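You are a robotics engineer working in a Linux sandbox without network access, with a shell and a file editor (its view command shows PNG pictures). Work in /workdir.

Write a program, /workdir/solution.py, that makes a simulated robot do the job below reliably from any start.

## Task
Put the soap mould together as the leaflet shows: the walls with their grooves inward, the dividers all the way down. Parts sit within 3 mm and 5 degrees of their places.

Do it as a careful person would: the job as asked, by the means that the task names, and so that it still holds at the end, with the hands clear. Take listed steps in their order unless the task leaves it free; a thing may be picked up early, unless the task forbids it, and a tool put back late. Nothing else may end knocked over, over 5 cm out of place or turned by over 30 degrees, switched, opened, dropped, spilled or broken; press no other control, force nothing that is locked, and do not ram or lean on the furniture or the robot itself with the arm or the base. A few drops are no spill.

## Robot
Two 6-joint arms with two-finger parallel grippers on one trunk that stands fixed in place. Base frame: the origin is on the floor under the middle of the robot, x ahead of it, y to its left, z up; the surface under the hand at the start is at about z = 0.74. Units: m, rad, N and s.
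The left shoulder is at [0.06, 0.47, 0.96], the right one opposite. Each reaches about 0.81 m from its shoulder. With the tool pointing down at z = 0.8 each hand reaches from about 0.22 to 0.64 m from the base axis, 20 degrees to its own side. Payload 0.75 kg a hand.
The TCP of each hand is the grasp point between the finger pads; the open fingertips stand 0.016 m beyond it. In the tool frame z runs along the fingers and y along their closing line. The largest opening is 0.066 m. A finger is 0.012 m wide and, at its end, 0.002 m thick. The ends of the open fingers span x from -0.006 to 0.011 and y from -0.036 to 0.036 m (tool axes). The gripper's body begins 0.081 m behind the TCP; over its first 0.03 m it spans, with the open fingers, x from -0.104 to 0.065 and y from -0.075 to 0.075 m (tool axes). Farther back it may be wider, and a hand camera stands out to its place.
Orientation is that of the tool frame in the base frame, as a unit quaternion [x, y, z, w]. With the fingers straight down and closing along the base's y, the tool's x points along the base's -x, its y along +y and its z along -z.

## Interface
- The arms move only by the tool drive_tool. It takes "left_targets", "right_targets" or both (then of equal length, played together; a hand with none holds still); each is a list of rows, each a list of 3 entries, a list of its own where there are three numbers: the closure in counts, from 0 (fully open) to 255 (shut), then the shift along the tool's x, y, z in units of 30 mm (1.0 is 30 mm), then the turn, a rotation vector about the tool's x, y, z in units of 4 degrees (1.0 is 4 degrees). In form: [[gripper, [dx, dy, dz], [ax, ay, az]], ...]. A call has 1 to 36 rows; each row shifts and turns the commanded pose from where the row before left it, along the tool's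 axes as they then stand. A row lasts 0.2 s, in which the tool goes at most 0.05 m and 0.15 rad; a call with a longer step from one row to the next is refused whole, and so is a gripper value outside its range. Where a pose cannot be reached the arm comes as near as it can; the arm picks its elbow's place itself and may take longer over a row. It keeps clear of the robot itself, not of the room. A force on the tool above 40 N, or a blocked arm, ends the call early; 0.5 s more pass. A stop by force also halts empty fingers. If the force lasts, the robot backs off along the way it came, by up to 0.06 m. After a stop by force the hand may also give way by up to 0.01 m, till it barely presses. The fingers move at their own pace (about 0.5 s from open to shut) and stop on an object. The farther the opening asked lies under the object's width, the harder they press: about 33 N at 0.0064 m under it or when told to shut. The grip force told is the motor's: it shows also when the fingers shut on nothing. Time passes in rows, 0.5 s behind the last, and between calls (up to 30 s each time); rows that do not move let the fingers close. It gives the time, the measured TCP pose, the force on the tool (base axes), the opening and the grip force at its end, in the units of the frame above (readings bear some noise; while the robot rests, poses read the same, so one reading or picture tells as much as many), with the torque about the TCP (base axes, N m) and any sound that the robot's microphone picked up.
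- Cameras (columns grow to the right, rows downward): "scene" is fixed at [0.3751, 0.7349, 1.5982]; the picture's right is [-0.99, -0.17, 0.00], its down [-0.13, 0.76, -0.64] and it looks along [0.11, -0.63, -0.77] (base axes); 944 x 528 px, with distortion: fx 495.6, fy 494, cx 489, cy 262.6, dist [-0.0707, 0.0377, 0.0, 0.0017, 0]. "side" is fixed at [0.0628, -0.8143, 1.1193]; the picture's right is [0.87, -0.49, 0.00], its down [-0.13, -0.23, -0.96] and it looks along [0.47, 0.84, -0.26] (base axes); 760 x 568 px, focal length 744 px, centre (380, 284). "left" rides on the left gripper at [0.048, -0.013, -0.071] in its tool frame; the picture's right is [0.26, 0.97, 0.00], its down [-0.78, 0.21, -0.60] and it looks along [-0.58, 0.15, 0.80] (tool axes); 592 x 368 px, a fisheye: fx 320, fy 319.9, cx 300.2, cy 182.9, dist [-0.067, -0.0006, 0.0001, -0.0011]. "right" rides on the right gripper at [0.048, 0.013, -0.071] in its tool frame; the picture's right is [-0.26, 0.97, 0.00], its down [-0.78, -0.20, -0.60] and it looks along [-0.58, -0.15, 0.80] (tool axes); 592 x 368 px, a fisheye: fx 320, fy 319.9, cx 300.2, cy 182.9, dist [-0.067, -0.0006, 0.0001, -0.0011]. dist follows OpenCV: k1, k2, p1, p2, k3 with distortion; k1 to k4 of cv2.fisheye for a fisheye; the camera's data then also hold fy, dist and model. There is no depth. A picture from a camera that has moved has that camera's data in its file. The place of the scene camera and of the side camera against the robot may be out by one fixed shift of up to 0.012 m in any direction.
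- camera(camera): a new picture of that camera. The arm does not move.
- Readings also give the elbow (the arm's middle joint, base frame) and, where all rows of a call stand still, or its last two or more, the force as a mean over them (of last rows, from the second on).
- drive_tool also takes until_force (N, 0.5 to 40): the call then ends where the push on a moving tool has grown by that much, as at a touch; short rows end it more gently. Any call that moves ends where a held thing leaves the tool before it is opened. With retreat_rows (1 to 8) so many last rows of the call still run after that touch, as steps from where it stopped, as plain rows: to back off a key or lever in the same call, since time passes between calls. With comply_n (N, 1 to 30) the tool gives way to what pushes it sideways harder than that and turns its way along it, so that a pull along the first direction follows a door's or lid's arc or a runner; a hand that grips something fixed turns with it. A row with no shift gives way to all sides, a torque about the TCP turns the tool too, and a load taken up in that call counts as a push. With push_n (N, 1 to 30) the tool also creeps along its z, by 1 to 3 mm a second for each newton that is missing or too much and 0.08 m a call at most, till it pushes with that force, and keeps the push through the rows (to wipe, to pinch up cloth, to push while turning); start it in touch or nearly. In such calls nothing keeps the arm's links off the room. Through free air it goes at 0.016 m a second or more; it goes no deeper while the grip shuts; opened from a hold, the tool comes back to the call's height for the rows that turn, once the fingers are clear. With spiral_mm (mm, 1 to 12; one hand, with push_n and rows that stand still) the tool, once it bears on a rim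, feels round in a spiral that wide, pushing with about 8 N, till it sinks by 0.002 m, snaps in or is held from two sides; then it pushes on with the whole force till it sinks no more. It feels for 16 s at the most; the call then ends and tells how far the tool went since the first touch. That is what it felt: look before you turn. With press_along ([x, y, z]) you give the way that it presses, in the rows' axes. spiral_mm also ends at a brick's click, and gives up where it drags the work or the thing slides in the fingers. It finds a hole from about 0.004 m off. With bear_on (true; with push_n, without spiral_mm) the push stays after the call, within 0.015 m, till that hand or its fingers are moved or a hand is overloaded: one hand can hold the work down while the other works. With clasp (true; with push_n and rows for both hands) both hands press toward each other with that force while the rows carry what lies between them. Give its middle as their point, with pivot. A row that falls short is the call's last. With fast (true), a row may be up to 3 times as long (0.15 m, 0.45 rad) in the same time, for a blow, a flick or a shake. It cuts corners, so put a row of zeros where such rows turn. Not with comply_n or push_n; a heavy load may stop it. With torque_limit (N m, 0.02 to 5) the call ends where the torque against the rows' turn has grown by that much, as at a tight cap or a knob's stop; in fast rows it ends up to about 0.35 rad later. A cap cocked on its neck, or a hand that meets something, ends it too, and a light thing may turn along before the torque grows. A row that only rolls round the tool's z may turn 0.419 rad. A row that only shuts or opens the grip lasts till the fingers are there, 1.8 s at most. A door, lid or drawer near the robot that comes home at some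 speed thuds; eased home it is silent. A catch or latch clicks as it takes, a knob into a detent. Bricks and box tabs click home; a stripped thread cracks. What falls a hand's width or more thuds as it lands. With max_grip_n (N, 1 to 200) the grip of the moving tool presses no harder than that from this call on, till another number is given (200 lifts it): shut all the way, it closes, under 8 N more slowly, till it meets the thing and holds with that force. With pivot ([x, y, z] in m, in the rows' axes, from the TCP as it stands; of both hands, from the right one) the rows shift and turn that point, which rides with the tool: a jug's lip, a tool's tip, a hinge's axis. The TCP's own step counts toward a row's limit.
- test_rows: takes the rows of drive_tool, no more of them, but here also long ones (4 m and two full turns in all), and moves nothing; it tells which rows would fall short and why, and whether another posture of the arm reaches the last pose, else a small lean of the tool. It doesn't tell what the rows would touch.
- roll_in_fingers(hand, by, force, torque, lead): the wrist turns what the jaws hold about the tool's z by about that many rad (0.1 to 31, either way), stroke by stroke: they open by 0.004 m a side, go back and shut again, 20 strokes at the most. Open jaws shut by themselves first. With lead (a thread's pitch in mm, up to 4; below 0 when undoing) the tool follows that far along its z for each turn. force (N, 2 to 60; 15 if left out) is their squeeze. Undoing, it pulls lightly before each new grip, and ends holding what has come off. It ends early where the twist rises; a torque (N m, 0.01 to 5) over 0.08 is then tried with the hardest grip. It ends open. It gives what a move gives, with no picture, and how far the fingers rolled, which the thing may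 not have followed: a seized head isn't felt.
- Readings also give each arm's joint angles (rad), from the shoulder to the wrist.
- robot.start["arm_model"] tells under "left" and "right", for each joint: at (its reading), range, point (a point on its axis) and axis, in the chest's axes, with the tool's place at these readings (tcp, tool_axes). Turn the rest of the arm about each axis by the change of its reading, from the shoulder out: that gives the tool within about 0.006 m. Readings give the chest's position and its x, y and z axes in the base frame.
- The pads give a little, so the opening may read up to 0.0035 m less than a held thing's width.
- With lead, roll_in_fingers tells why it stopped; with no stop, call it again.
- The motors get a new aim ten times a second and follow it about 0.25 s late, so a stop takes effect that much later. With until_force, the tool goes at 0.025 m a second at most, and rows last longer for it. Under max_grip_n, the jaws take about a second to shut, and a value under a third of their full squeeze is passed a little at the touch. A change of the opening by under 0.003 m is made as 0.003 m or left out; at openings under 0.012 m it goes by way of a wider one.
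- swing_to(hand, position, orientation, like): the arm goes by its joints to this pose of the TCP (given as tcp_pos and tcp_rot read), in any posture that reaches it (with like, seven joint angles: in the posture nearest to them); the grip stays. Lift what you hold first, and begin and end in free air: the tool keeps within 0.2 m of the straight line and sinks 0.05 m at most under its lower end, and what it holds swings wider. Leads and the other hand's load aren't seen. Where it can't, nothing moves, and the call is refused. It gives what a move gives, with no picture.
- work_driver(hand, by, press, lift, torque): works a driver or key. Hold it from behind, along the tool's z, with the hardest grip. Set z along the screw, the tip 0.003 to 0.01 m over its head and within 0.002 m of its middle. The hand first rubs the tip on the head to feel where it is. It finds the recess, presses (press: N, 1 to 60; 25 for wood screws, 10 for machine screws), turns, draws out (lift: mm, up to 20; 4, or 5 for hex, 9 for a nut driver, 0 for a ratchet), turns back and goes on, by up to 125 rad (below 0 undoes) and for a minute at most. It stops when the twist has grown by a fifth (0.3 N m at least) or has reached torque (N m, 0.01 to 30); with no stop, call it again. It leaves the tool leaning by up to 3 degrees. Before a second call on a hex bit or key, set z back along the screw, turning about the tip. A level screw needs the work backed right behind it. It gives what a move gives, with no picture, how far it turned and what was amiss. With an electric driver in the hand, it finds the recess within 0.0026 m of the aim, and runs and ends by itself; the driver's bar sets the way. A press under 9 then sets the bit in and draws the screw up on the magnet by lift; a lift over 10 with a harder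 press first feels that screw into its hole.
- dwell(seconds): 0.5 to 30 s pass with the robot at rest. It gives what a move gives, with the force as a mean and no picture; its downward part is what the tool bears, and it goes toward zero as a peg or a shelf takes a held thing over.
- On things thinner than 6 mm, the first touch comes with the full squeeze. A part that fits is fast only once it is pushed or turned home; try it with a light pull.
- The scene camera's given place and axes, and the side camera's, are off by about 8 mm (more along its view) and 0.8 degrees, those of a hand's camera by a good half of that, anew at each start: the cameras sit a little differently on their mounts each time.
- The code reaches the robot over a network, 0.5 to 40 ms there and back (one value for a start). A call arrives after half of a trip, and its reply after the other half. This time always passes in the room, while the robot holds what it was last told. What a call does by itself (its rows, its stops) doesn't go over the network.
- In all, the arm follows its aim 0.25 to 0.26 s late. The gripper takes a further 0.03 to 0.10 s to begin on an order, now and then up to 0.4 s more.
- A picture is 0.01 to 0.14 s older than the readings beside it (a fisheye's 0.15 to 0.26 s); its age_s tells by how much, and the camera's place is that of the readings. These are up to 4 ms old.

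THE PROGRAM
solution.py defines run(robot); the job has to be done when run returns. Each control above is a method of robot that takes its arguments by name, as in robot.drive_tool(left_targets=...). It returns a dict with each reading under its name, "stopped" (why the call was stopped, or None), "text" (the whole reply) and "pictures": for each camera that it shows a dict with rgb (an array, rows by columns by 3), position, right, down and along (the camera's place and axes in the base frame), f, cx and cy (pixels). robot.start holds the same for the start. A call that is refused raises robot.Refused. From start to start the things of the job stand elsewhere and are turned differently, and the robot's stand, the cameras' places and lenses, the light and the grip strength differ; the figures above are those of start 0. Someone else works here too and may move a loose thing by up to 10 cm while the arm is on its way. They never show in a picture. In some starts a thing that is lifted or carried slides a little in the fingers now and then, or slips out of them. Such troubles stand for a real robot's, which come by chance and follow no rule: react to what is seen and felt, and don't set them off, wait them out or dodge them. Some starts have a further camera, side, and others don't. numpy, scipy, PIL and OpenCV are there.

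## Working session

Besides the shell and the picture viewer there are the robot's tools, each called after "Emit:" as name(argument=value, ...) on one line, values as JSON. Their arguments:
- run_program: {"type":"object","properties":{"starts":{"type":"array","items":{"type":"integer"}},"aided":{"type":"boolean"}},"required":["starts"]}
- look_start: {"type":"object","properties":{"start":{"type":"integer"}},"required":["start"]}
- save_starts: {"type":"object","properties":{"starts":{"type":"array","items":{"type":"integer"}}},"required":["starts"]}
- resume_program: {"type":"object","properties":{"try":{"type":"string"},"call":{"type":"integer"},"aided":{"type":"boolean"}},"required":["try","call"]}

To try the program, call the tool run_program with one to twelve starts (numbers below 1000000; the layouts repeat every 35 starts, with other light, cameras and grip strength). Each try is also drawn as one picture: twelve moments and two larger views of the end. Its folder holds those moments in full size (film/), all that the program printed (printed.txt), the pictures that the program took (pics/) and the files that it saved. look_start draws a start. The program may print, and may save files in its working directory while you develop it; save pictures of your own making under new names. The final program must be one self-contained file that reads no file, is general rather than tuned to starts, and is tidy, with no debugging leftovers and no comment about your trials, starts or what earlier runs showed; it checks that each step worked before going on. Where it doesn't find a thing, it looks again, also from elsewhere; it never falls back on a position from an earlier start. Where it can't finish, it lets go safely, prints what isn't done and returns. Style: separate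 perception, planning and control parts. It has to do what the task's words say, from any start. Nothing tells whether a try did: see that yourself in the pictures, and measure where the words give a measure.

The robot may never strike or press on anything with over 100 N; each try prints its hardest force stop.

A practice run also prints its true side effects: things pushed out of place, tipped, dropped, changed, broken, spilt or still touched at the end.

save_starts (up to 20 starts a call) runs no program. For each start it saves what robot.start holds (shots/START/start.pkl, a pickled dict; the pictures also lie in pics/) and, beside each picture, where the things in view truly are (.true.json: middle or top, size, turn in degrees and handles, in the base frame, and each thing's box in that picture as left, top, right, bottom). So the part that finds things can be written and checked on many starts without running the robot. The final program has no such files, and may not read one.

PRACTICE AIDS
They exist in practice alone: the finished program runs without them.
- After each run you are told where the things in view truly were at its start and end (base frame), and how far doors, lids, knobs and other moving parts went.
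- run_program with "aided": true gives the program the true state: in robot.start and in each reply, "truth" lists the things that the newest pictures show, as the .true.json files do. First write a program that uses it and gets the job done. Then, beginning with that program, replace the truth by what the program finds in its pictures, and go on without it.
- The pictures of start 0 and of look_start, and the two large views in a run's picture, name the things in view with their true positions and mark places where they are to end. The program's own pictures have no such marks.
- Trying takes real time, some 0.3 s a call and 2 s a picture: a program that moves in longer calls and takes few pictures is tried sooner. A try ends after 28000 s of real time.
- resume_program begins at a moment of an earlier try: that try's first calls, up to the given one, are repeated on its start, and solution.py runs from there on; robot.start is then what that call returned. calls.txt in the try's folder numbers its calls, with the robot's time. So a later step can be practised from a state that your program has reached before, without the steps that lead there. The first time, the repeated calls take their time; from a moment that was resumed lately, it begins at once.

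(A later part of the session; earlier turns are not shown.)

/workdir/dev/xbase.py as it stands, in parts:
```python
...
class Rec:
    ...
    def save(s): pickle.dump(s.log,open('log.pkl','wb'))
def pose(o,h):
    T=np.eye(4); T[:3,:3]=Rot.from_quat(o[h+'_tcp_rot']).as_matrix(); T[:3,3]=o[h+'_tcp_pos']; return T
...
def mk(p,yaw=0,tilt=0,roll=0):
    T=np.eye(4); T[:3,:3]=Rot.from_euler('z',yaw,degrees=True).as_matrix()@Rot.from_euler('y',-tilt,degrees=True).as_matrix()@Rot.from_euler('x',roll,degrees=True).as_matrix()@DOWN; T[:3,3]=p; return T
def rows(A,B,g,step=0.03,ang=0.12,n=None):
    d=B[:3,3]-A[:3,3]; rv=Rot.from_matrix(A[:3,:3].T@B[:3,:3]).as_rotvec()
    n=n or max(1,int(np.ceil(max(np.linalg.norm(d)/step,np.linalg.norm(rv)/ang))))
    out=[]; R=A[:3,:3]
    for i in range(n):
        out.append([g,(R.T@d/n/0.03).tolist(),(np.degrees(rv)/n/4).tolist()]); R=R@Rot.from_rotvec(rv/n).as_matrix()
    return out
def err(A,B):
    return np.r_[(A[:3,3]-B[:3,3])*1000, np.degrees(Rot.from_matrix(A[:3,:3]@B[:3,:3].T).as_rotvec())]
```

```bash
cd /workdir; cat > dev/kin0.py <<'EOF'
class Kin:
    def __init__(s, o, h):
        m=o['arm_model'][h]; idx=[0,1,3,4,5,6]
        s.at=np.array(m['at'])[idx]; s.rng=np.array(m['range'])[idx]
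        C=np.eye(4); C[:3,:3]=np.array(o['chest axes']).T; C[:3,3]=[0,0,0.96]
        s.P=np.array(m['point'])[idx]+C[:3,3]; A=np.array(m['axis'])[idx]; s.A=A/np.linalg.norm(A,axis=1)[:,None]
        s.M=np.eye(4); s.M[:3,:3]=Rot.from_matrix(np.array(m['tool_axes']).T).as_matrix(); s.M[:3,3]=np.array(m['tcp'])+C[:3,3]
    def fk(s,q,jac=False):
        T=np.eye(4); ax=[];pt=[]
        for i in range(6):
            ax.append(T[:3,:3]@s.A[i]); pt.append(T[:3,:3]@s.P[i]+T[:3,3])
            E=np.eye(4); E[:3,:3]=cv2.Rodrigues(s.A[i]*(q[i]-s.at[i]))[0]; E[:3,3]=s.P[i]-E[:3,:3]@s.P[i]; T=T@E
        T=T@s.M
        if not jac: return T
        ax=np.array(ax); return T,np.vstack([np.cross(ax,T[:3,3]-np.array(pt)).T,ax.T])
    def ik(s,G,q):
        q=np.array(q,float)
        for i in range(60):
            T,J=s.fk(q,True); e=np.r_[G[:3,3]-T[:3,3],cv2.Rodrigues(G[:3,:3]@T[:3,:3].T)[0].ravel()]
            if np.abs(e).max()<1e-6: return q
            d=np.linalg.solve(J.T@J+1e-6*np.eye(6),J.T@e); q+=d/max(1,np.abs(d).max()/0.3)
        return None
def qof(o,h): return np.array(o[h+'_joint angles'])[[0,1,3,4,5,6]]
def apply_rows(T,rs):
    T=T.copy()
    for g,d,a in rs:
        T[:3,3]+=T[:3,:3]@np.array(d)*0.03; T[:3,:3]=T[:3,:3]@Rot.from_rotvec(np.radians(np.array(a)*4.)).as_matrix()
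    return T
EOF
cat > dev/a1.py <<'EOF'
exec(open('dev/xbase.py').read()); exec(open('dev/kin0.py').read())
log=pickle.load(open('runs/003_start0/log.pkl','rb'))
st=log[0][2]; K=Kin(st,'left'); cmd=pose(st,'left')
print(K.fk(np.zeros(6)))
for n,k,o in log[1:]:
    if n!='drive_tool': continue
    cmd=apply_rows(cmd,k['left_targets']); q=qof(o,'left'); qc=K.ik(cmd,q)
    T,J=K.fk(q,True); tau=J.T@np.r_[o['left_wrist_force'],o['left_moment']]
    print(np.round((qc-q)*1000,1), np.round(tau,2), np.round(err(T,pose(o,'left'))[:3],1))
for h in ('left','right'):
  K=Kin(st,h); T=np.eye(4)
  print(h)
  for i in range(6):
    print(T[:3,:3]@K.A[i], T[:3,:3]@K.P[i]+T[:3,3])
    E=np.eye(4); E[:3,:3]=cv2.Rodrigues(K.A[i]*(-K.at[i]))[0]; E[:3,3]=K.P[i]-E[:3,:3]@K.P[i]; T=T@E
  print(T@K.M)
EOF
python3 dev/a1.py
```

```text
[[ 1.      0.001  -0.0008  0.1194]
 [-0.001   1.      0.      0.47  ]
 [ 0.0008 -0.      1.      1.7597]
 [ 0.      0.      0.      1.    ]]
[-0.4  0.9  0.4  0.5  1.5 -1.3] [-0.13  0.13  0.7  -0.08  0.4  -0.03] [ 0.2 -0.3  0.4]
[-0.4  0.9  0.4  0.5  1.5 -1.3] [-0.36  0.57  0.95 -0.16  0.35  0.01] [ 0.2 -0.3  0.4]
[-0.4  0.9  0.4  0.5 -0.5 -1.3] [0.29 0.6  0.81 0.12 0.26 0.01] [-0.1  0.1  0.4]
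[-4.  12.7 -7.4  0.5 -7.2 -9. ] [-0.06  0.99  3.32 -0.05  2.44  0.03] [-0.2 -0.4  0.3]
[-2.   9.7 -4.4  0.5 -7.2 -9. ] [0.43 1.15 3.26 0.13 2.3  0.02] [ 0.2  0.1 -0. ]
[-2.   9.7 -4.4  0.5 -7.2 -9. ] [-0.28  1.13  3.39 -0.14  2.43 -0.02] [-0.   0.2 -0.1]
[-2.   9.7 -4.4  0.5 -7.2 -9. ] [-0.27  0.96  2.86 -0.14  2.05  0.02] [-0.2  0.3 -0.1]
[-3.6 11.7 -3.6  0.5 -2.9 -7.5] [0.14 1.39 3.57 0.04 2.23 0.02] [-0.2 -0.4  0.4]
[-2.   7.7  0.1  0.5 -3.6 -7. ] [-0.02  1.06  3.63 -0.02  2.46  0.02] [-0.1 -0.1  0.4]
[-1.5 10.8 -5.3  0.5 -1.3 -5.5] [ 0.05  1.55  3.64 -0.04  2.24  0.03] [-0.2 -0.   0.1]
[-4.  10.9 -4.9  0.5  0.2 -7.9] [-0.14  0.87  3.08 -0.07  2.14  0.  ] [-0.2 -0.6  0.4]
[-4.4  7.1 -0.6  0.5 -0.3 -8.4] [0.18 1.27 3.58 0.06 2.36 0.03] [-0.3 -0.3  0.4]
[-4.9  8.4 -4.5  0.5  0.3 -7.8] [ 0.53  1.58  3.67  0.16  2.29 -0.02] [-0.2 -0.1 -0. ]
[-4.3  5.7 -1.4  0.5 -0.1 -6.2] [ 0.41  1.71  3.4   0.07  2.04 -0.01] [-0.6 -0.3 -0.2]
[-2.7  8.1 -3.6  0.5  0.7 -7.6] [ 0.36  1.14  3.57  0.12  2.46 -0.01] [0.4 0.5 0.2]
[-0.3  1.7  7.6  0.5 -4.1 -5.2] [ 0.6  -1.01 -0.51  0.19  0.1   0.01] [0.3 0.5 0.2]
[ 2.1 -4.6 13.5  0.5 -6.7 -2.8] [-0.45 -1.48 -2.12 -0.24 -1.   -0.  ] [0.3 0.3 0.2]
[  2.6 -11.9  12.4   0.5  -6.3  -0.4] [-0.3  -1.68 -2.65 -0.14 -1.34 -0.01] [-0.2  0.2 -0.2]
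[  2.  -18.1  16.1   0.5  -6.8   1.1] [ 0.44 -1.13 -2.66  0.08 -1.65 -0.03] [ 0.1 -0.1  0.1]
[  2.5 -23.2  10.7  -1.5  -4.3   1.5] [-0.24 -0.61 -2.7  -0.15 -1.94 -0.02] [-0.1  0.2  0.1]
[  5.  -29.3  14.1  -1.5  -5.6   4. ] [-0.12 -1.   -3.33 -0.14 -2.24 -0.03] [0.3 0.2 0.1]
[  3.4 -35.3   6.4  -1.5  -0.9   4.5] [ 0.05 -0.34 -3.23 -0.04 -2.48 -0.03] [-0.7  0.  -0.7]
[  5.  -35.3   9.6  -1.5  -2.2   4. ] [ 0.16 -0.79 -3.58 -0.   -2.54 -0.03] [ 0.   0.3 -0.2]
[ -0.1 -32.1   3.9  -1.5   0.4  -1.1] [-0.17 -0.5  -3.63 -0.12 -2.73 -0.03] [-0.3  0.1 -0.2]
[ -3.2 -30.9   4.1  -1.5   0.   -4.2] [ 0.47 -0.73 -3.68  0.11 -2.65 -0.05] [-0.1 -0.1  0.5]
[ -3.3 -32.7   6.1  -1.5  -1.3  -5.3] [-0.15 -0.7  -3.48 -0.14 -2.46  0.06] [-0.2 -0.1 -0.5]
[ -2.4 -32.4   9.1  -1.5  -2.6  -5.4] [ 0.07 -0.46 -3.18  0.01 -2.32  0.  ] [0.5 0.3 0.1]
[ -2.6 -33.1   9.   -1.5  -2.8  -3.6] [ 0.27 -0.25 -3.35  0.1  -2.58  0.03] [-0.1 -0.3  0.4]
[ -1.7 -32.7   7.8  -1.5  -2.   -2.7] [ 0.17 -0.46 -3.47  0.04 -2.57  0.  ] [ 0.1 -0.5 -0.1]
[ -1.9 -34.2  10.6  -1.5  -4.1  -3.9] [ 0.11 -0.65 -3.57  0.02 -2.51  0.01] [-0.2 -0.1 -0.3]
[ -3.1 -31.8   9.2  -1.5  -3.3  -6.1] [ 0.28 -0.58 -3.54  0.09 -2.54  0.03] [ 0.2 -0.3  0.3]
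[  0.1 -27.2  -0.4  -1.5  -0.1  -2.9] [-0.29 -0.47 -2.83 -0.13 -1.97  0.02] [-0.2 -0.1 -0.4]
[  3.3 -22.7  -8.2  -1.5   3.    0.3] [ 0.17  1.75  1.22 -0.05  0.14 -0.08] [-0.2  0.1 -0.6]
[  4.4 -16.1 -11.   -1.5   6.2   3.4] [ 0.01  1.85  1.93 -0.06  0.6  -0.05] [0.2 0.1 0.5]
[  0.6 -11.4  -9.9  -1.5   5.4   1.6] [ 0.4   1.16  1.68  0.07  0.69 -0.05] [-0.3 -0.2  0. ]
[ 2.7 -6.7 -8.9 -1.5  5.7  2.7] [-0.12  1.18  2.13 -0.13  1.07 -0.02] [0.5 0.3 0.1]
[ 1.8 -1.9 -9.9 -1.5  5.   0.8] [-0.26  1.32  2.32 -0.19  1.15 -0.07] [-0.1  0.1 -0.1]
[ 2.9  2.9 -4.1 -2.5  3.4  1.9] [-0.36  1.36  3.04 -0.19  1.77 -0.04] [ 0.1 -0.3  0.2]
[ 5.   7.7 -7.4 -2.5  3.8  4. ] [-0.15  1.34  3.31 -0.13  2.02 -0.02] [-0.1  0.4  0.1]
[ 3.   6.3 -4.8 -2.5  3.6  2. ] [0.05 1.21 3.16 0.01 1.96 0.01] [-0.1 -0.2  0.6]
[ 3.   5.  -7.3 -2.5  6.5  2. ] [ 0.15  1.48  3.28 -0.    1.92 -0.01] [ 0.2 -0.5  0.7]
[  3.    1.7 -10.9  -2.5   7.3   2. ] [ 0.04  0.99  2.66 -0.04  1.66 -0.  ] [-0.2 -0.1 -0.7]
[ 3.   0.5 -6.5 -2.5  6.2  2. ] [-0.06  1.86  3.37 -0.09  1.82 -0.02] [-0.1 -0.2 -0.6]
[ 3.  -0.7 -4.3 -2.5  5.1  2. ] [-0.21  1.86  3.31 -0.14  1.76 -0.01] [ 0.1 -0.1 -0.5]
[ 3.  -1.9 -4.  -2.5  6.1  2. ] [-0.19  1.93  3.31 -0.15  1.75 -0.05] [ 0.2 -0.2 -0.7]
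[ 1.  -3.   2.1 -2.5 -1.  -0. ] [-0.2   1.2   2.91 -0.13  1.79 -0.04] [-0.4 -0.5 -0.5]
[ 1.  -4.   0.2 -2.5 -0.   0. ] [-0.1   1.59  3.05 -0.04  1.72 -0.01] [-0.2 -0.3 -0.5]
[ 1.  -3.   5.1 -2.5 -6.  -0. ] [ 0.14 -0.1   0.35  0.01  0.51 -0.03] [-0.2 -0.2 -0.6]
[ 1.  -1.9 10.  -2.5 -6.9 -0. ] [-0.1  -0.4  -0.79 -0.08 -0.38 -0.02] [-0.4 -0.  -0.4]
[ 1.  -0.7 11.7 -2.5 -1.9 -0. ] [-0.33 -1.45 -1.89 -0.16 -0.77 -0.04] [ 0.3 -0.5 -0.1]
[ 1.   0.5  7.5 -2.5 -0.8 -0. ] [-0.01 -1.15 -1.7  -0.   -0.75  0.  ] [-0.  -0.5  0.2]
[ 1.   1.7  9.1 -2.5 -3.7 -0. ] [ 0.15 -0.58 -0.72  0.02 -0.25  0.01] [ 0.4 -0.4  0.3]
[ 1.   3.   4.7 -2.5 -0.5 -0. ] [-0.12 -1.09 -1.73 -0.08 -0.81  0.01] [-0.3 -0.3  0. ]
[ 1.   4.3  4.2 -2.5 -1.4 -0. ] [ 0.26 -1.47 -1.93  0.1  -0.77 -0.01] [-0.4 -0.1 -0.2]
[ 1.   5.7  6.6 -2.5 -3.2 -0. ] [-0.08 -1.25 -0.99 -0.04 -0.09  0.01] [ 0.  -0.2 -0.2]
left
[ 0.  0. -1.] [0.06  0.47  0.912]
[-0.  1.  0.] [0.06 0.47 0.96]
[-0.  1. -0.] [0.1196 0.47   1.26  ]
[ 0.  0. -1.] [0.1195 0.47   1.4599]
[0.0001 1.     0.    ] [0.1195 0.47   1.5599]
[-0. -0. -1.] [0.1195 0.47   1.6647]
[[ 1.      0.001  -0.0008  0.1194]
 [-0.001   1.      0.      0.47  ]
 [ 0.0008 -0.      1.      1.7597]
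 [ 0.      0.      0.      1.    ]]
right
[0. 0. 1.] [ 0.06   -0.47    0.9119]
[-0.0001  1.      0.    ] [ 0.06 -0.47  0.96]
[-0.0001  1.     -0.    ] [ 0.1196 -0.47    1.26  ]
[0.0001 0.     1.    ] [ 0.1196 -0.47    1.4599]
[-0.0001  1.      0.    ] [ 0.1196 -0.47    1.56  ]
[ 0.0001 -0.      1.    ] [ 0.1196 -0.47    1.6647]
[[ 1.     -0.001  -0.0008  0.1196]
 [ 0.001   1.     -0.0001 -0.4701]
 [ 0.0008  0.0001  1.      1.7597]
 [ 0.      0.      0.      1.    ]]
```

```bash
cd /workdir; cat > dev/xmove.py <<'EOF'
class Arm:
    def __init__(s,r,h):
        s.r=r; s.h=h; s.K=Kin(r.start,h); s.cmd=pose(r.start,h); s.g=0
    def run(s,rs,**k):
        for i in range(0,len(rs),36):
            o=s.r.drive_tool(**{s.h+'_targets':rs[i:i+36]},**k); s.cmd=apply_rows(s.cmd,rs[i:i+36])
            if o['stopped']: print('STOP',o['stopped'])
        return o
    def go(s,T,step=0.03,**k):
        return s.run(rows(s.cmd,T,s.g,step)+[[s.g,[0,0,0],[0,0,0]]],**k)
    def grip(s,g,**k):
        s.g=g; return s.run([[g,[0,0,0],[0,0,0]]]*3,**k)
    def pose(s): return pose(s.r.last,s.h)
    def q(s): return qof(s.r.last,s.h)
    def look(s,cam=None): return s.r.camera(camera=cam or s.h)
EOF
cat > dev/x2.py <<'EOF'
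def run(robot):
    r=Rec(robot)
    try:
        L=Arm(r,'left'); R=Arm(r,'right')
        R.go(mk([0.3,-0.45,1.0]))
        for p,yaw,tilt in [([0.36,0.05,0.95],0,0),([0.34,0.02,0.87],0,0),([0.36,0.10,0.86],-30,0),([0.45,0.16,0.87],-80,0),([0.50,0.14,0.86],-90,0),([0.40,0.02,0.84],0,10),([0.42,0.1,0.84],-10,0),
                           ([0.40,0.17,0.86],0,0),([0.40,0.17,0.82],0,0),([0.48,0.18,0.82],6,0),([0.45,0.12,0.85],70,0),([0.52,0.12,0.84],90,0),([0.42,0.1,0.82],90,0),([0.44,0.28,0.83],90,0),([0.42,0.38,0.84],10,0),([0.42,0.35,0.82],17,0),([0.42,0.35,0.95],0,0),([0.55,0.35,0.92],-90,0),([0.58,0.25,0.9],-170,-10)]:
            T=mk(p,yaw,tilt)
            if L.K.ik(T,L.q()) is None: print('no',p); continue
            L.go(T); L.look(); print(p,yaw,tilt,err(L.pose(),T))
        L.go(mk([0.4,0.4,1.0],-90));L.go(mk([0.3,0.45,1.0],0)); L.look('scene'); L.look('side')
        for p,yaw,tilt in [([0.36,-0.33,0.95],20,0),([0.38,-0.35,0.87],27,0),([0.45,-0.27,0.86],27,0),([0.56,-0.42,0.86],110,0),([0.58,-0.46,0.82],117,0),([0.5,-0.3,0.92],60,0),([0.45,-0.17,0.84],-63,0),([0.42,-0.13,0.83],-63,0),([0.45,-0.15,0.9],0,0),([0.45,-0.15,0.86],80,0),([0.36,-0.08,0.86],20,0),([0.36,-0.08,0.95],20,0)]:
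            T=mk(p,yaw,tilt)
            if R.K.ik(T,R.q()) is None: print('no',p); continue
            R.go(T); R.look(); print(p,yaw,tilt,err(R.pose(),T))
    finally: r.save()
EOF
cat dev/xbase.py dev/kin0.py dev/xmove.py dev/x2.py > solution.py
```

```text
(no output)
```

Emit:
run_program(starts=[0], aided=true)

```text
start 0: the program ran to its end; ended at 74 s after 67 calls; force stops 0; side effects: none; picture: runs/004_start0/film.png
truly, at the start (base frame, m): soap mould base middle [0.484, -0.012, 0.765], turned -165.0 degrees; long side wall middle [0.509, 0.175, 0.762], turned 6.0 degrees; short end wall middle [0.433, 0.435, 0.762], turned 17.0 degrees; long side wall middle [0.543, 0.262, 0.762], turned -11.0 degrees; short end wall middle [0.45, 0.352, 0.762], turned 17.0 degrees; long divider middle [0.482, -0.247, 0.768], turned 27.0 degrees; short divider middle [0.503, -0.288, 0.777], turned 27.0 degrees; short divider middle [0.524, -0.329, 0.777], turned 27.0 degrees; short divider middle [0.545, -0.37, 0.777], turned 27.0 degrees; divider rack middle [0.513, -0.308, 0.754], turned -63.0 degrees
truly, at the end (base frame, m): soap mould base middle [0.484, -0.012, 0.765], turned -165.0 degrees; long side wall middle [0.509, 0.175, 0.762], turned 6.0 degrees; short end wall middle [0.433, 0.435, 0.762], turned 17.0 degrees; long side wall middle [0.543, 0.262, 0.762], turned -11.0 degrees; short end wall middle [0.45, 0.352, 0.762], turned 17.0 degrees; long divider middle [0.482, -0.247, 0.768], turned 27.0 degrees; short divider middle [0.503, -0.288, 0.777], turned 27.0 degrees; short divider middle [0.524, -0.329, 0.777], turned 27.0 degrees; short divider middle [0.545, -0.37, 0.777], turned 27.0 degrees; divider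 rack middle [0.513, -0.308, 0.754], turned -63.0 degrees
[0.36, 0.05, 0.95] 0 0 [ 0.5     3.7     4.7    -0.2292 -0.4584  0.    ]
[0.34, 0.02, 0.87] 0 0 [ 2.4     1.2     5.4    -0.5729 -0.6875  0.    ]
[0.36, 0.1, 0.86] -30 0 [ -0.4      0.     -12.2      1.0709   0.8989  -0.1285]
[0.45, 0.16, 0.87] -80 0 [-2.9    -1.4     5.     -0.3086 -0.1896  0.3009]
[0.5, 0.14, 0.86] -90 0 [-2.5   -3.8    4.9   -0.162 -0.     0.081]
[0.4, 0.02, 0.84] 0 10 [ 0.2     1.8     4.7    -0.2083 -0.3266 -0.2483]
[0.42, 0.1, 0.84] -10 0 [ -0.7      0.5    -12.2      1.2216   0.8135   0.0158]
[0.4, 0.17, 0.86] 0 0 [ 0.3    -0.5    -9.5     1.0312  1.375  -0.5729]
[0.4, 0.17, 0.82] 0 0 [ 3.     -2.7     8.7    -0.8021 -0.6875 -0.4584]
[0.48, 0.18, 0.82] 6 0 [-0.5    -3.5     4.5    -0.4576 -0.024  -0.1551]
[0.45, 0.12, 0.85] 70 0 [ 0.7     1.1     2.8    -0.2252  0.122  -0.1098]
[0.52, 0.12, 0.84] 90 0 [-0.7    -2.1     3.5    -0.1621  0.     -0.4862]
[0.42, 0.1, 0.82] 90 0 [ -1.       5.2    -14.4      1.2965   1.2965   0.    ]
[0.44, 0.28, 0.83] 90 0 [-1.2    -2.     -9.1     0.3241  1.4586  0.1621]
[0.42, 0.38, 0.84] 10 0 [-0.8    -3.3    -8.1    -0.3482  1.35    0.0983]
[0.42, 0.35, 0.82] 17 0 [-2.4    -2.5     2.7    -0.6969  0.0117  0.0219]
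[0.42, 0.35, 0.95] 0 0 [ -0.9      0.     -13.4     -0.1146   1.6042   0.2292]
[0.55, 0.35, 0.92] -90 0 [-0.1    -1.      2.1    -0.6483 -0.      0.1621]
[0.58, 0.25, 0.9] -170 -10 [-1.     -0.5     4.2    -0.3646  0.2878  0.4557]
[0.36, -0.33, 0.95] 20 0 [-4.8    -1.4    -0.7     0.7896  0.1392 -0.5481]
[0.38, -0.35, 0.87] 27 0 [-0.3     2.1     3.7     0.8019 -0.3964 -0.0664]
[0.45, -0.27, 0.86] 27 0 [-4.5    -0.5     0.3     0.7263  0.41   -0.1779]
[0.56, -0.42, 0.86] 110 0 [-2.9     3.3     0.7     1.0235  0.2628  0.2037]
[0.58, -0.46, 0.82] 117 0 [-2.3     4.3     1.2     0.8921  0.7976 -0.0873]
[0.5, -0.3, 0.92] 60 0 [ -2.3      0.3    -15.4     -0.1229   2.0468   0.158 ]
[0.45, -0.17, 0.84] -63 0 [-3.5    -2.5     2.4     0.4347  0.2709 -0.0274]
[0.42, -0.13, 0.83] -63 0 [-1.2    -0.5     3.5     0.435   0.2711 -0.0873]
[0.45, -0.15, 0.9] 0 0 [ -4.9     -1.5    -18.1     -1.0312   1.9478  -0.2292]
[0.45, -0.15, 0.86] 80 0 [ 0.8     2.9     7.2     0.7056 -0.3058 -0.2274]
[0.36, -0.08, 0.86] 20 0 [ -1.7     -1.8    -14.2     -1.1419   1.1954   0.2816]
[0.36, -0.08, 0.95] 20 0 [ -1.2     -2.1    -16.8     -1.5403   1.4743   0.2816]
```

```bash
cd /workdir; cat > dev/mont.py <<'EOF'
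import sys,pickle,cv2,numpy as np
def pics(run):
    log=pickle.load(open(f'{run}/log.pkl','rb')); out=[]; last=log[0][2]
    for i,(n,k,o) in enumerate(log):
        if isinstance(o,dict) and 'left_tcp_pos' in o: last=o
        if n=='camera': out.append((k['camera'],o['pictures'][k['camera']],last,o.get('truth'),i))
    return out
def mont(ims,cols,fn,scale=1,labels=None):
    h,w=368,592; T=[]
    for i,im in enumerate(ims):
        im=np.ascontiguousarray(cv2.resize(im,(int(w*scale),int(h*scale)),interpolation=cv2.INTER_AREA if scale<=1 else cv2.INTER_CUBIC)[:,:,::-1])
        cv2.putText(im,str(labels[i] if labels else i),(5,22),0,0.7,(0,255,255),2); T.append(im)
    while len(T)%cols: T.append(np.zeros_like(T[0]))
    cv2.imwrite(fn,np.vstack([np.hstack(T[i:i+cols]) for i in range(0,len(T),cols)]))
if __name__=='__main__':
    P=pics(sys.argv[1]); idx=eval(sys.argv[2]) if len(sys.argv)>2 else range(len(P)); idx=[i for i in idx if i<len(P)]
    mont([P[i][1]['rgb'] for i in idx],int(sys.argv[3]) if len(sys.argv)>3 else 3,'v/m.png',float(sys.argv[4]) if len(sys.argv)>4 else 1,idx); print(len(P))
EOF
python3 dev/mont.py runs/004_start0 "range(0,19)" 4 0.8; cp v/m.png v/m0.png;  python3 dev/mont.py runs/004_start0 "range(21,33)" 4 0.8
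```

```text
33
33
```

View /workdir/v/m0.png

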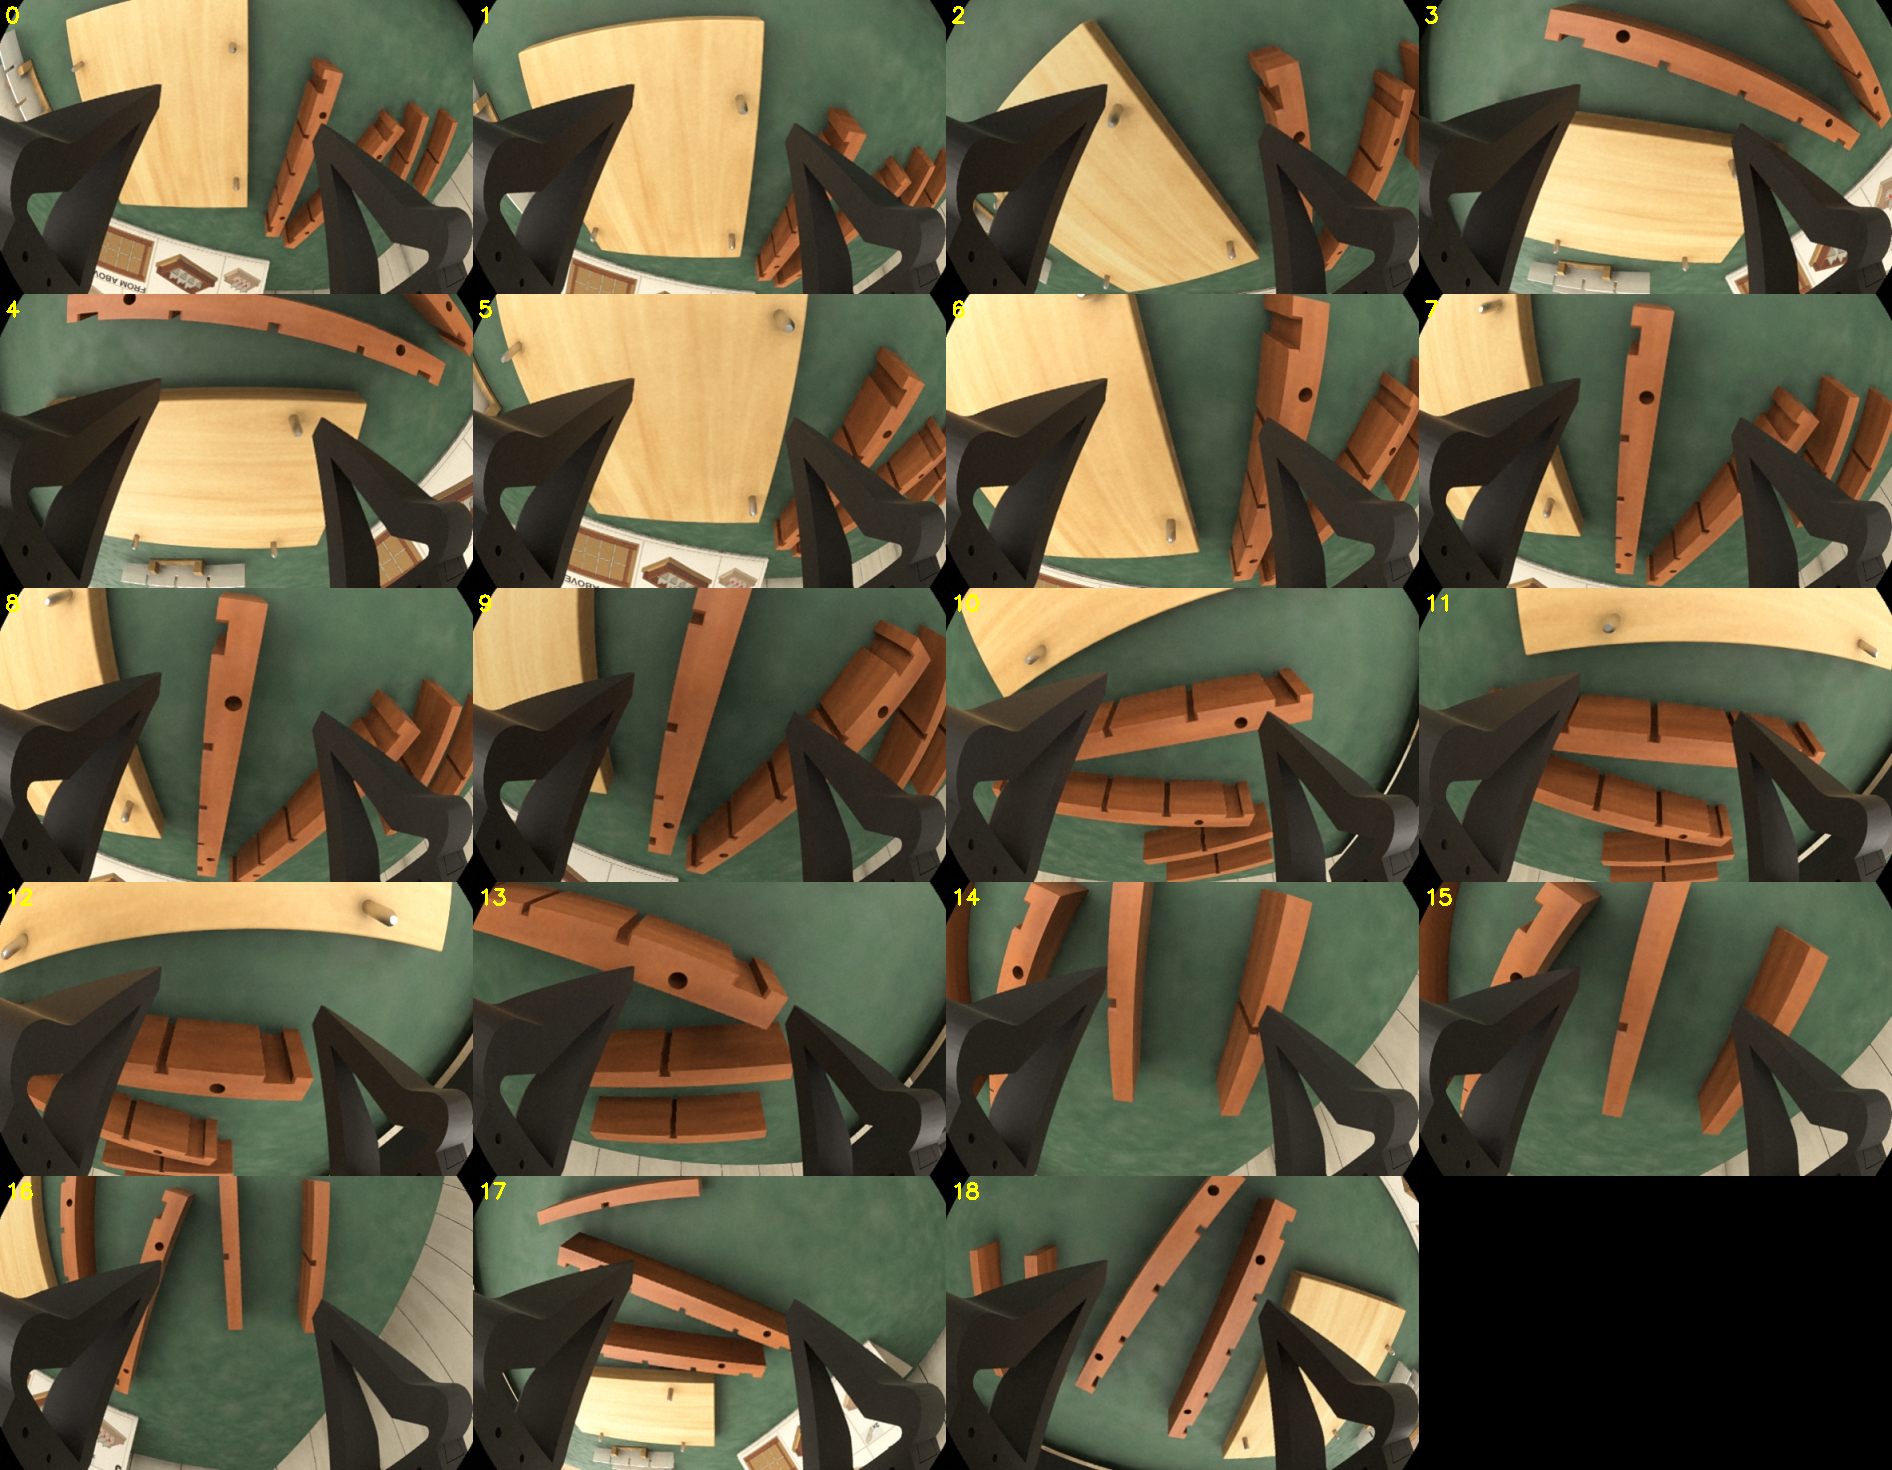

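View /workdir/v/m.png

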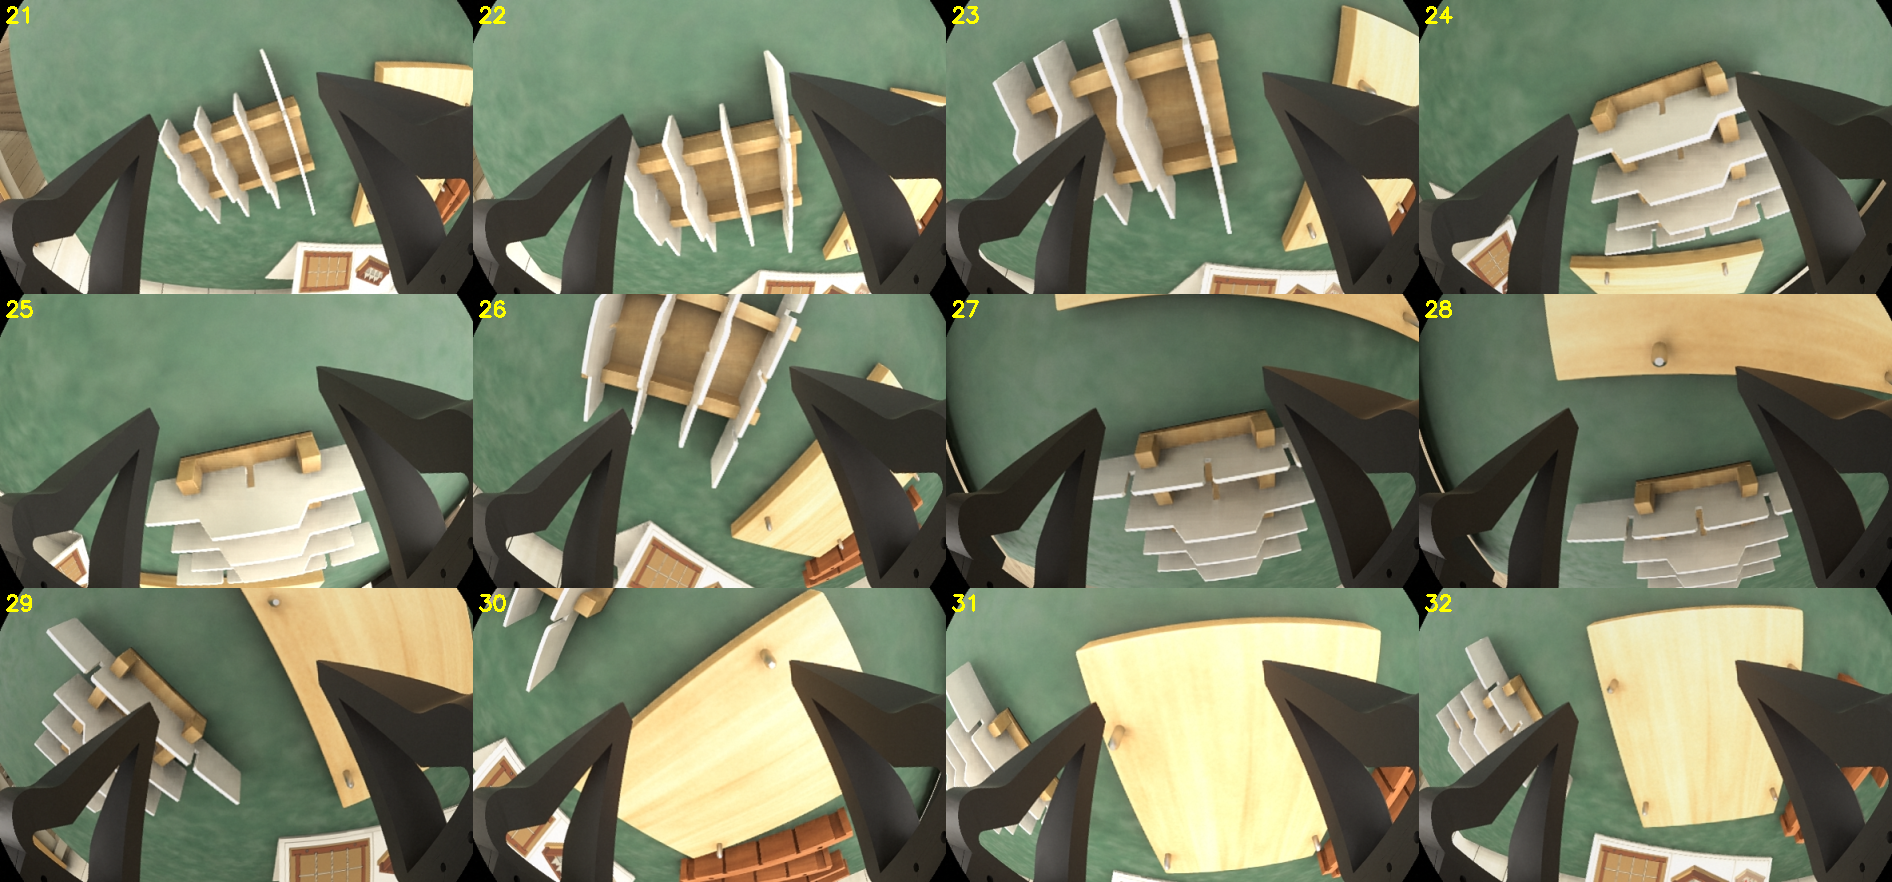

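```bash
cd /workdir; cat > dev/z.py <<'EOF'
import sys; sys.path.insert(0,'dev')
from mont import *
P=pics('runs/004_start0')
def crop(i,x,y,w=120,h=90,s=5): return cv2.resize(P[i][1]['rgb'][y:y+h,x:x+w,::-1],None,fx=s,fy=s,interpolation=cv2.INTER_CUBIC)
T=[crop(13,270,80),crop(13,150,20),crop(12,440,0),crop(9,220,0),crop(15,200,135),crop(27,270,180),crop(25,260,190),crop(28,240,30),crop(28,220,250)]
cv2.imwrite('v/m.png',np.vstack([np.hstack(T[i:i+3]) for i in range(0,9,3)]))
EOF
python3 dev/z.py
```

```text
(no output)
```

View /workdir/v/m.png

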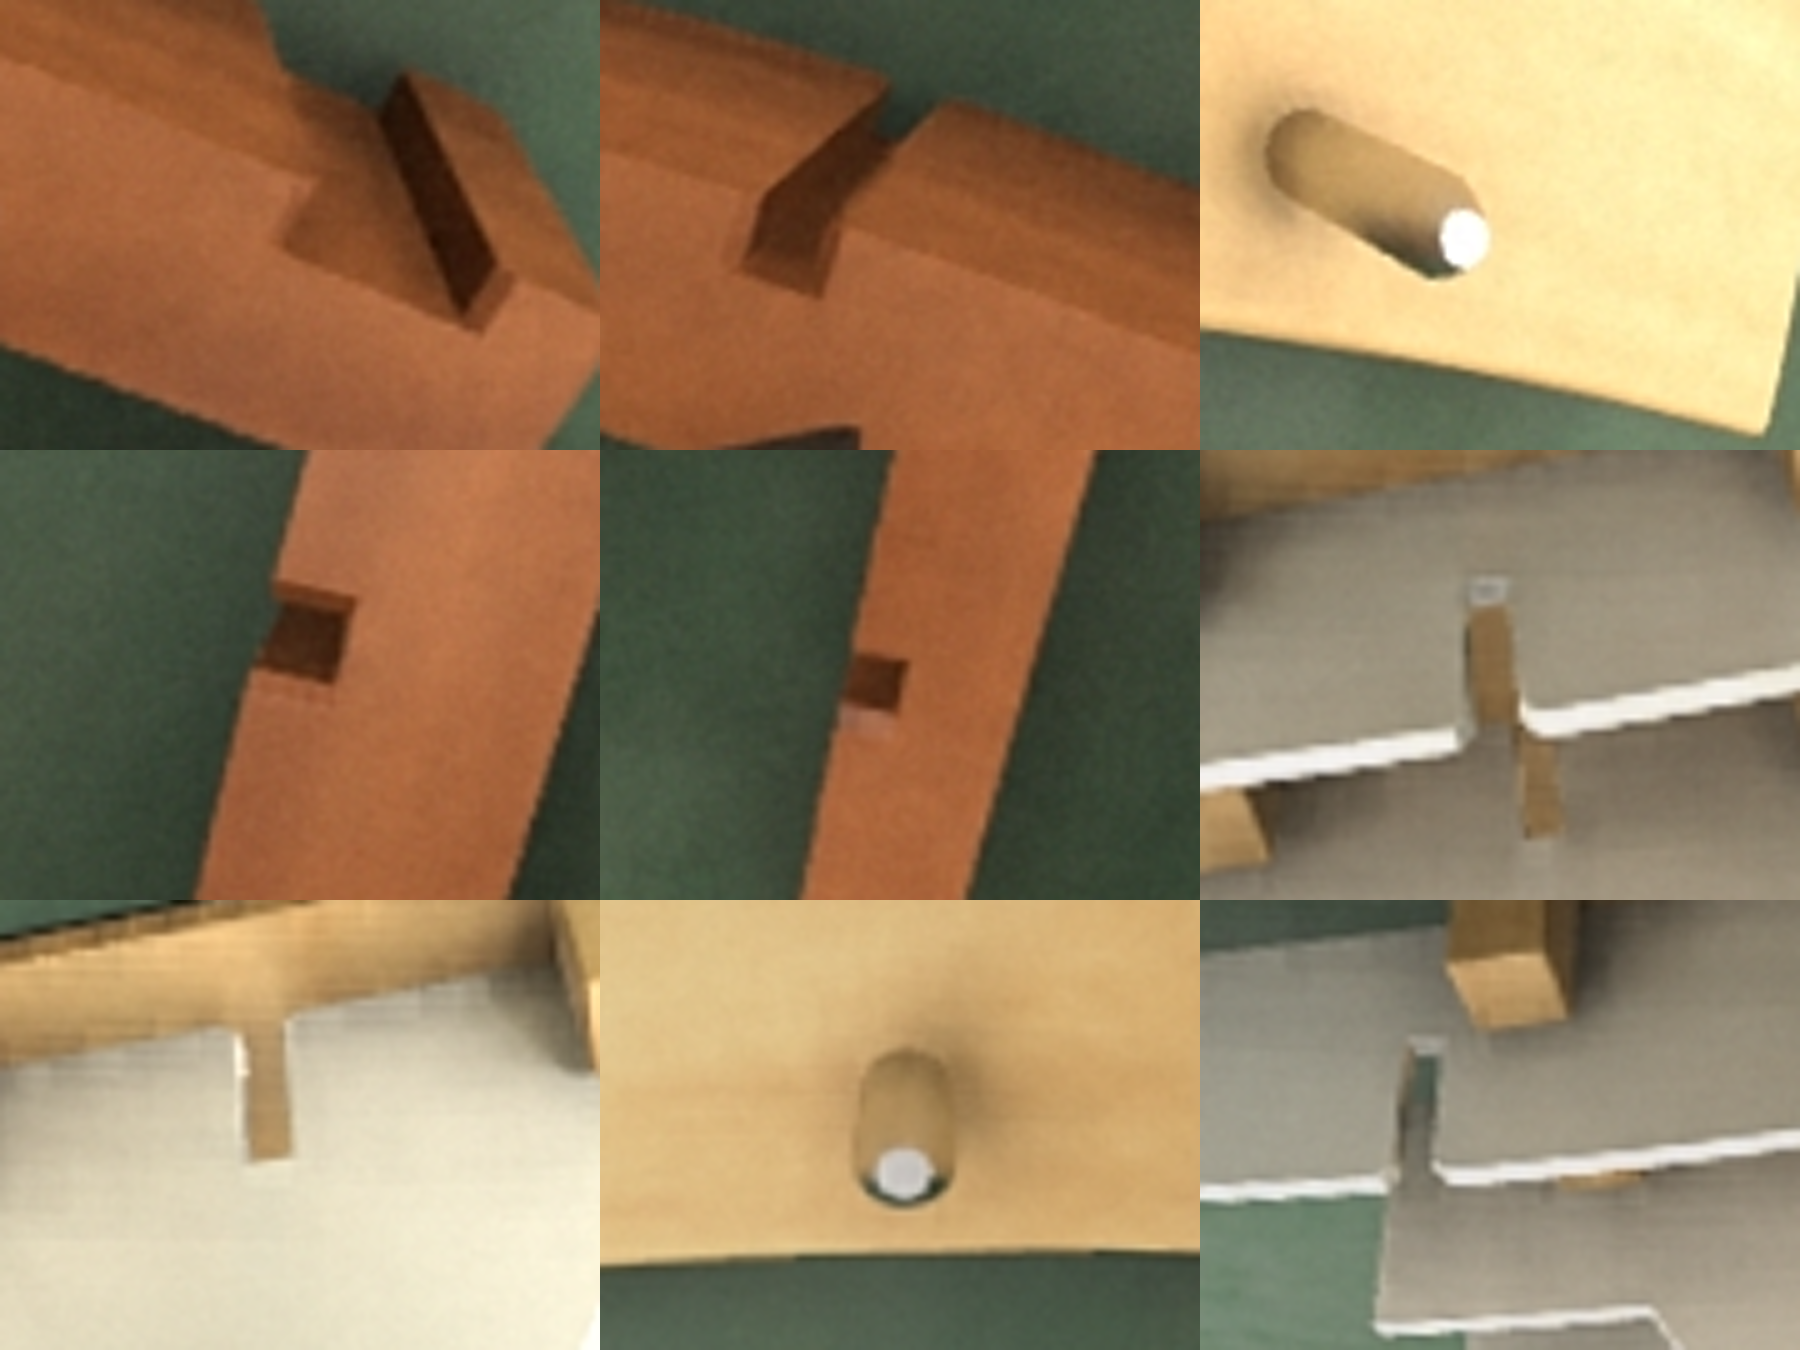

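```bash
cd /workdir; cat > dev/x3.py <<'EOF'
def show(r,tag):
    o=r.last; b=[t for t in o['truth'] if 'base' in t['name']]
    print(tag,[(t['centre'],t['yaw']) for t in b],o['left_tcp_pos'],o['left_wrist_force'],o['left_width'],o['left_grip_force'],'|',o['right_tcp_pos'],o['right_wrist_force'],o['right_width'],o['right_grip_force'],o['stopped'])
def run(robot):
    r=Rec(robot)
    try:
        L=Arm(r,'left'); R=Arm(r,'right')
        R.go(mk([0.3,-0.45,1.0]))
        for g in (0,50,100,150,200,230,255):
            L.grip(g); R.grip(g); L.look(); R.look(); print(g,r.last['left_width'],r.last['right_width'])
        L.grip(0); R.grip(0)
        L.go(mk([0.509,0.175,0.87],6)); L.go(mk([0.509,0.175,0.772],6)); L.look(); L.grip(255); L.look(); show(r,'grasp')
        L.go(mk([0.509,0.175,0.86],6)); L.look(); show(r,'lift')
        L.go(mk([0.47,0.085,0.86],15)); L.go(mk([0.47,0.085,0.835],15)); L.look(); L.look('scene'); L.look('side')
        R.go(mk([0.42,-0.12,0.86],90)); R.look()
        R.go(mk([0.42,-0.14,0.86],100,15)); R.look()
        R.go(mk([0.3,-0.06,0.86],40,0)); R.look()
        R.go(mk([0.35,-0.3,0.95],27))
        L.go(mk([0.47,0.085,0.88],15)); L.go(mk([0.509,0.175,0.88],6)); L.go(mk([0.509,0.175,0.77],6)); L.grip(0); L.go(mk([0.509,0.175,0.92],6))
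        # divider
        R.grip(130); R.go(mk([0.503,-0.288,0.88],27)); R.look(); R.go(mk([0.503,-0.288,0.805],27)); R.look(); R.grip(255); R.look(); show(r,'div')
        R.go(mk([0.503,-0.288,0.89],27)); R.look(); R.go(mk([0.45,-0.1,0.89],27)); R.go(mk([0.45,-0.1,0.87],105)); R.look(); L.go(mk([0.45,0.13,0.87],-80)); L.look()
        L.go(mk([0.4,0.3,0.95],0))
        R.go(mk([0.503,-0.288,0.89],27)); R.go(mk([0.503,-0.288,0.81],27),step=0.01); R.grip(130);  R.go(mk([0.503,-0.288,0.92],27))
        # drag the base by pressing on it
        R.grip(0); R.go(mk([0.44,-0.06,0.9],0)); R.go(mk([0.44,-0.06,0.80],0)); R.look('side'); show(r,'above')
        for z in (0.79,0.78,0.77,0.76,0.75):
            R.go(mk([0.44,-0.06,z],0),step=0.005); R.look('side'); show(r,'press')
        for x in (0.43,0.42,0.40,0.38,0.36):
            R.go(mk([x,-0.06,0.75],0),step=0.005); R.look('side'); show(r,'drag')
        R.go(mk([0.36,-0.06,0.9],0))
    finally: r.save()
EOF
cat dev/xbase.py dev/kin0.py dev/xmove.py dev/x3.py > solution.py
```

```text
(no output)
```

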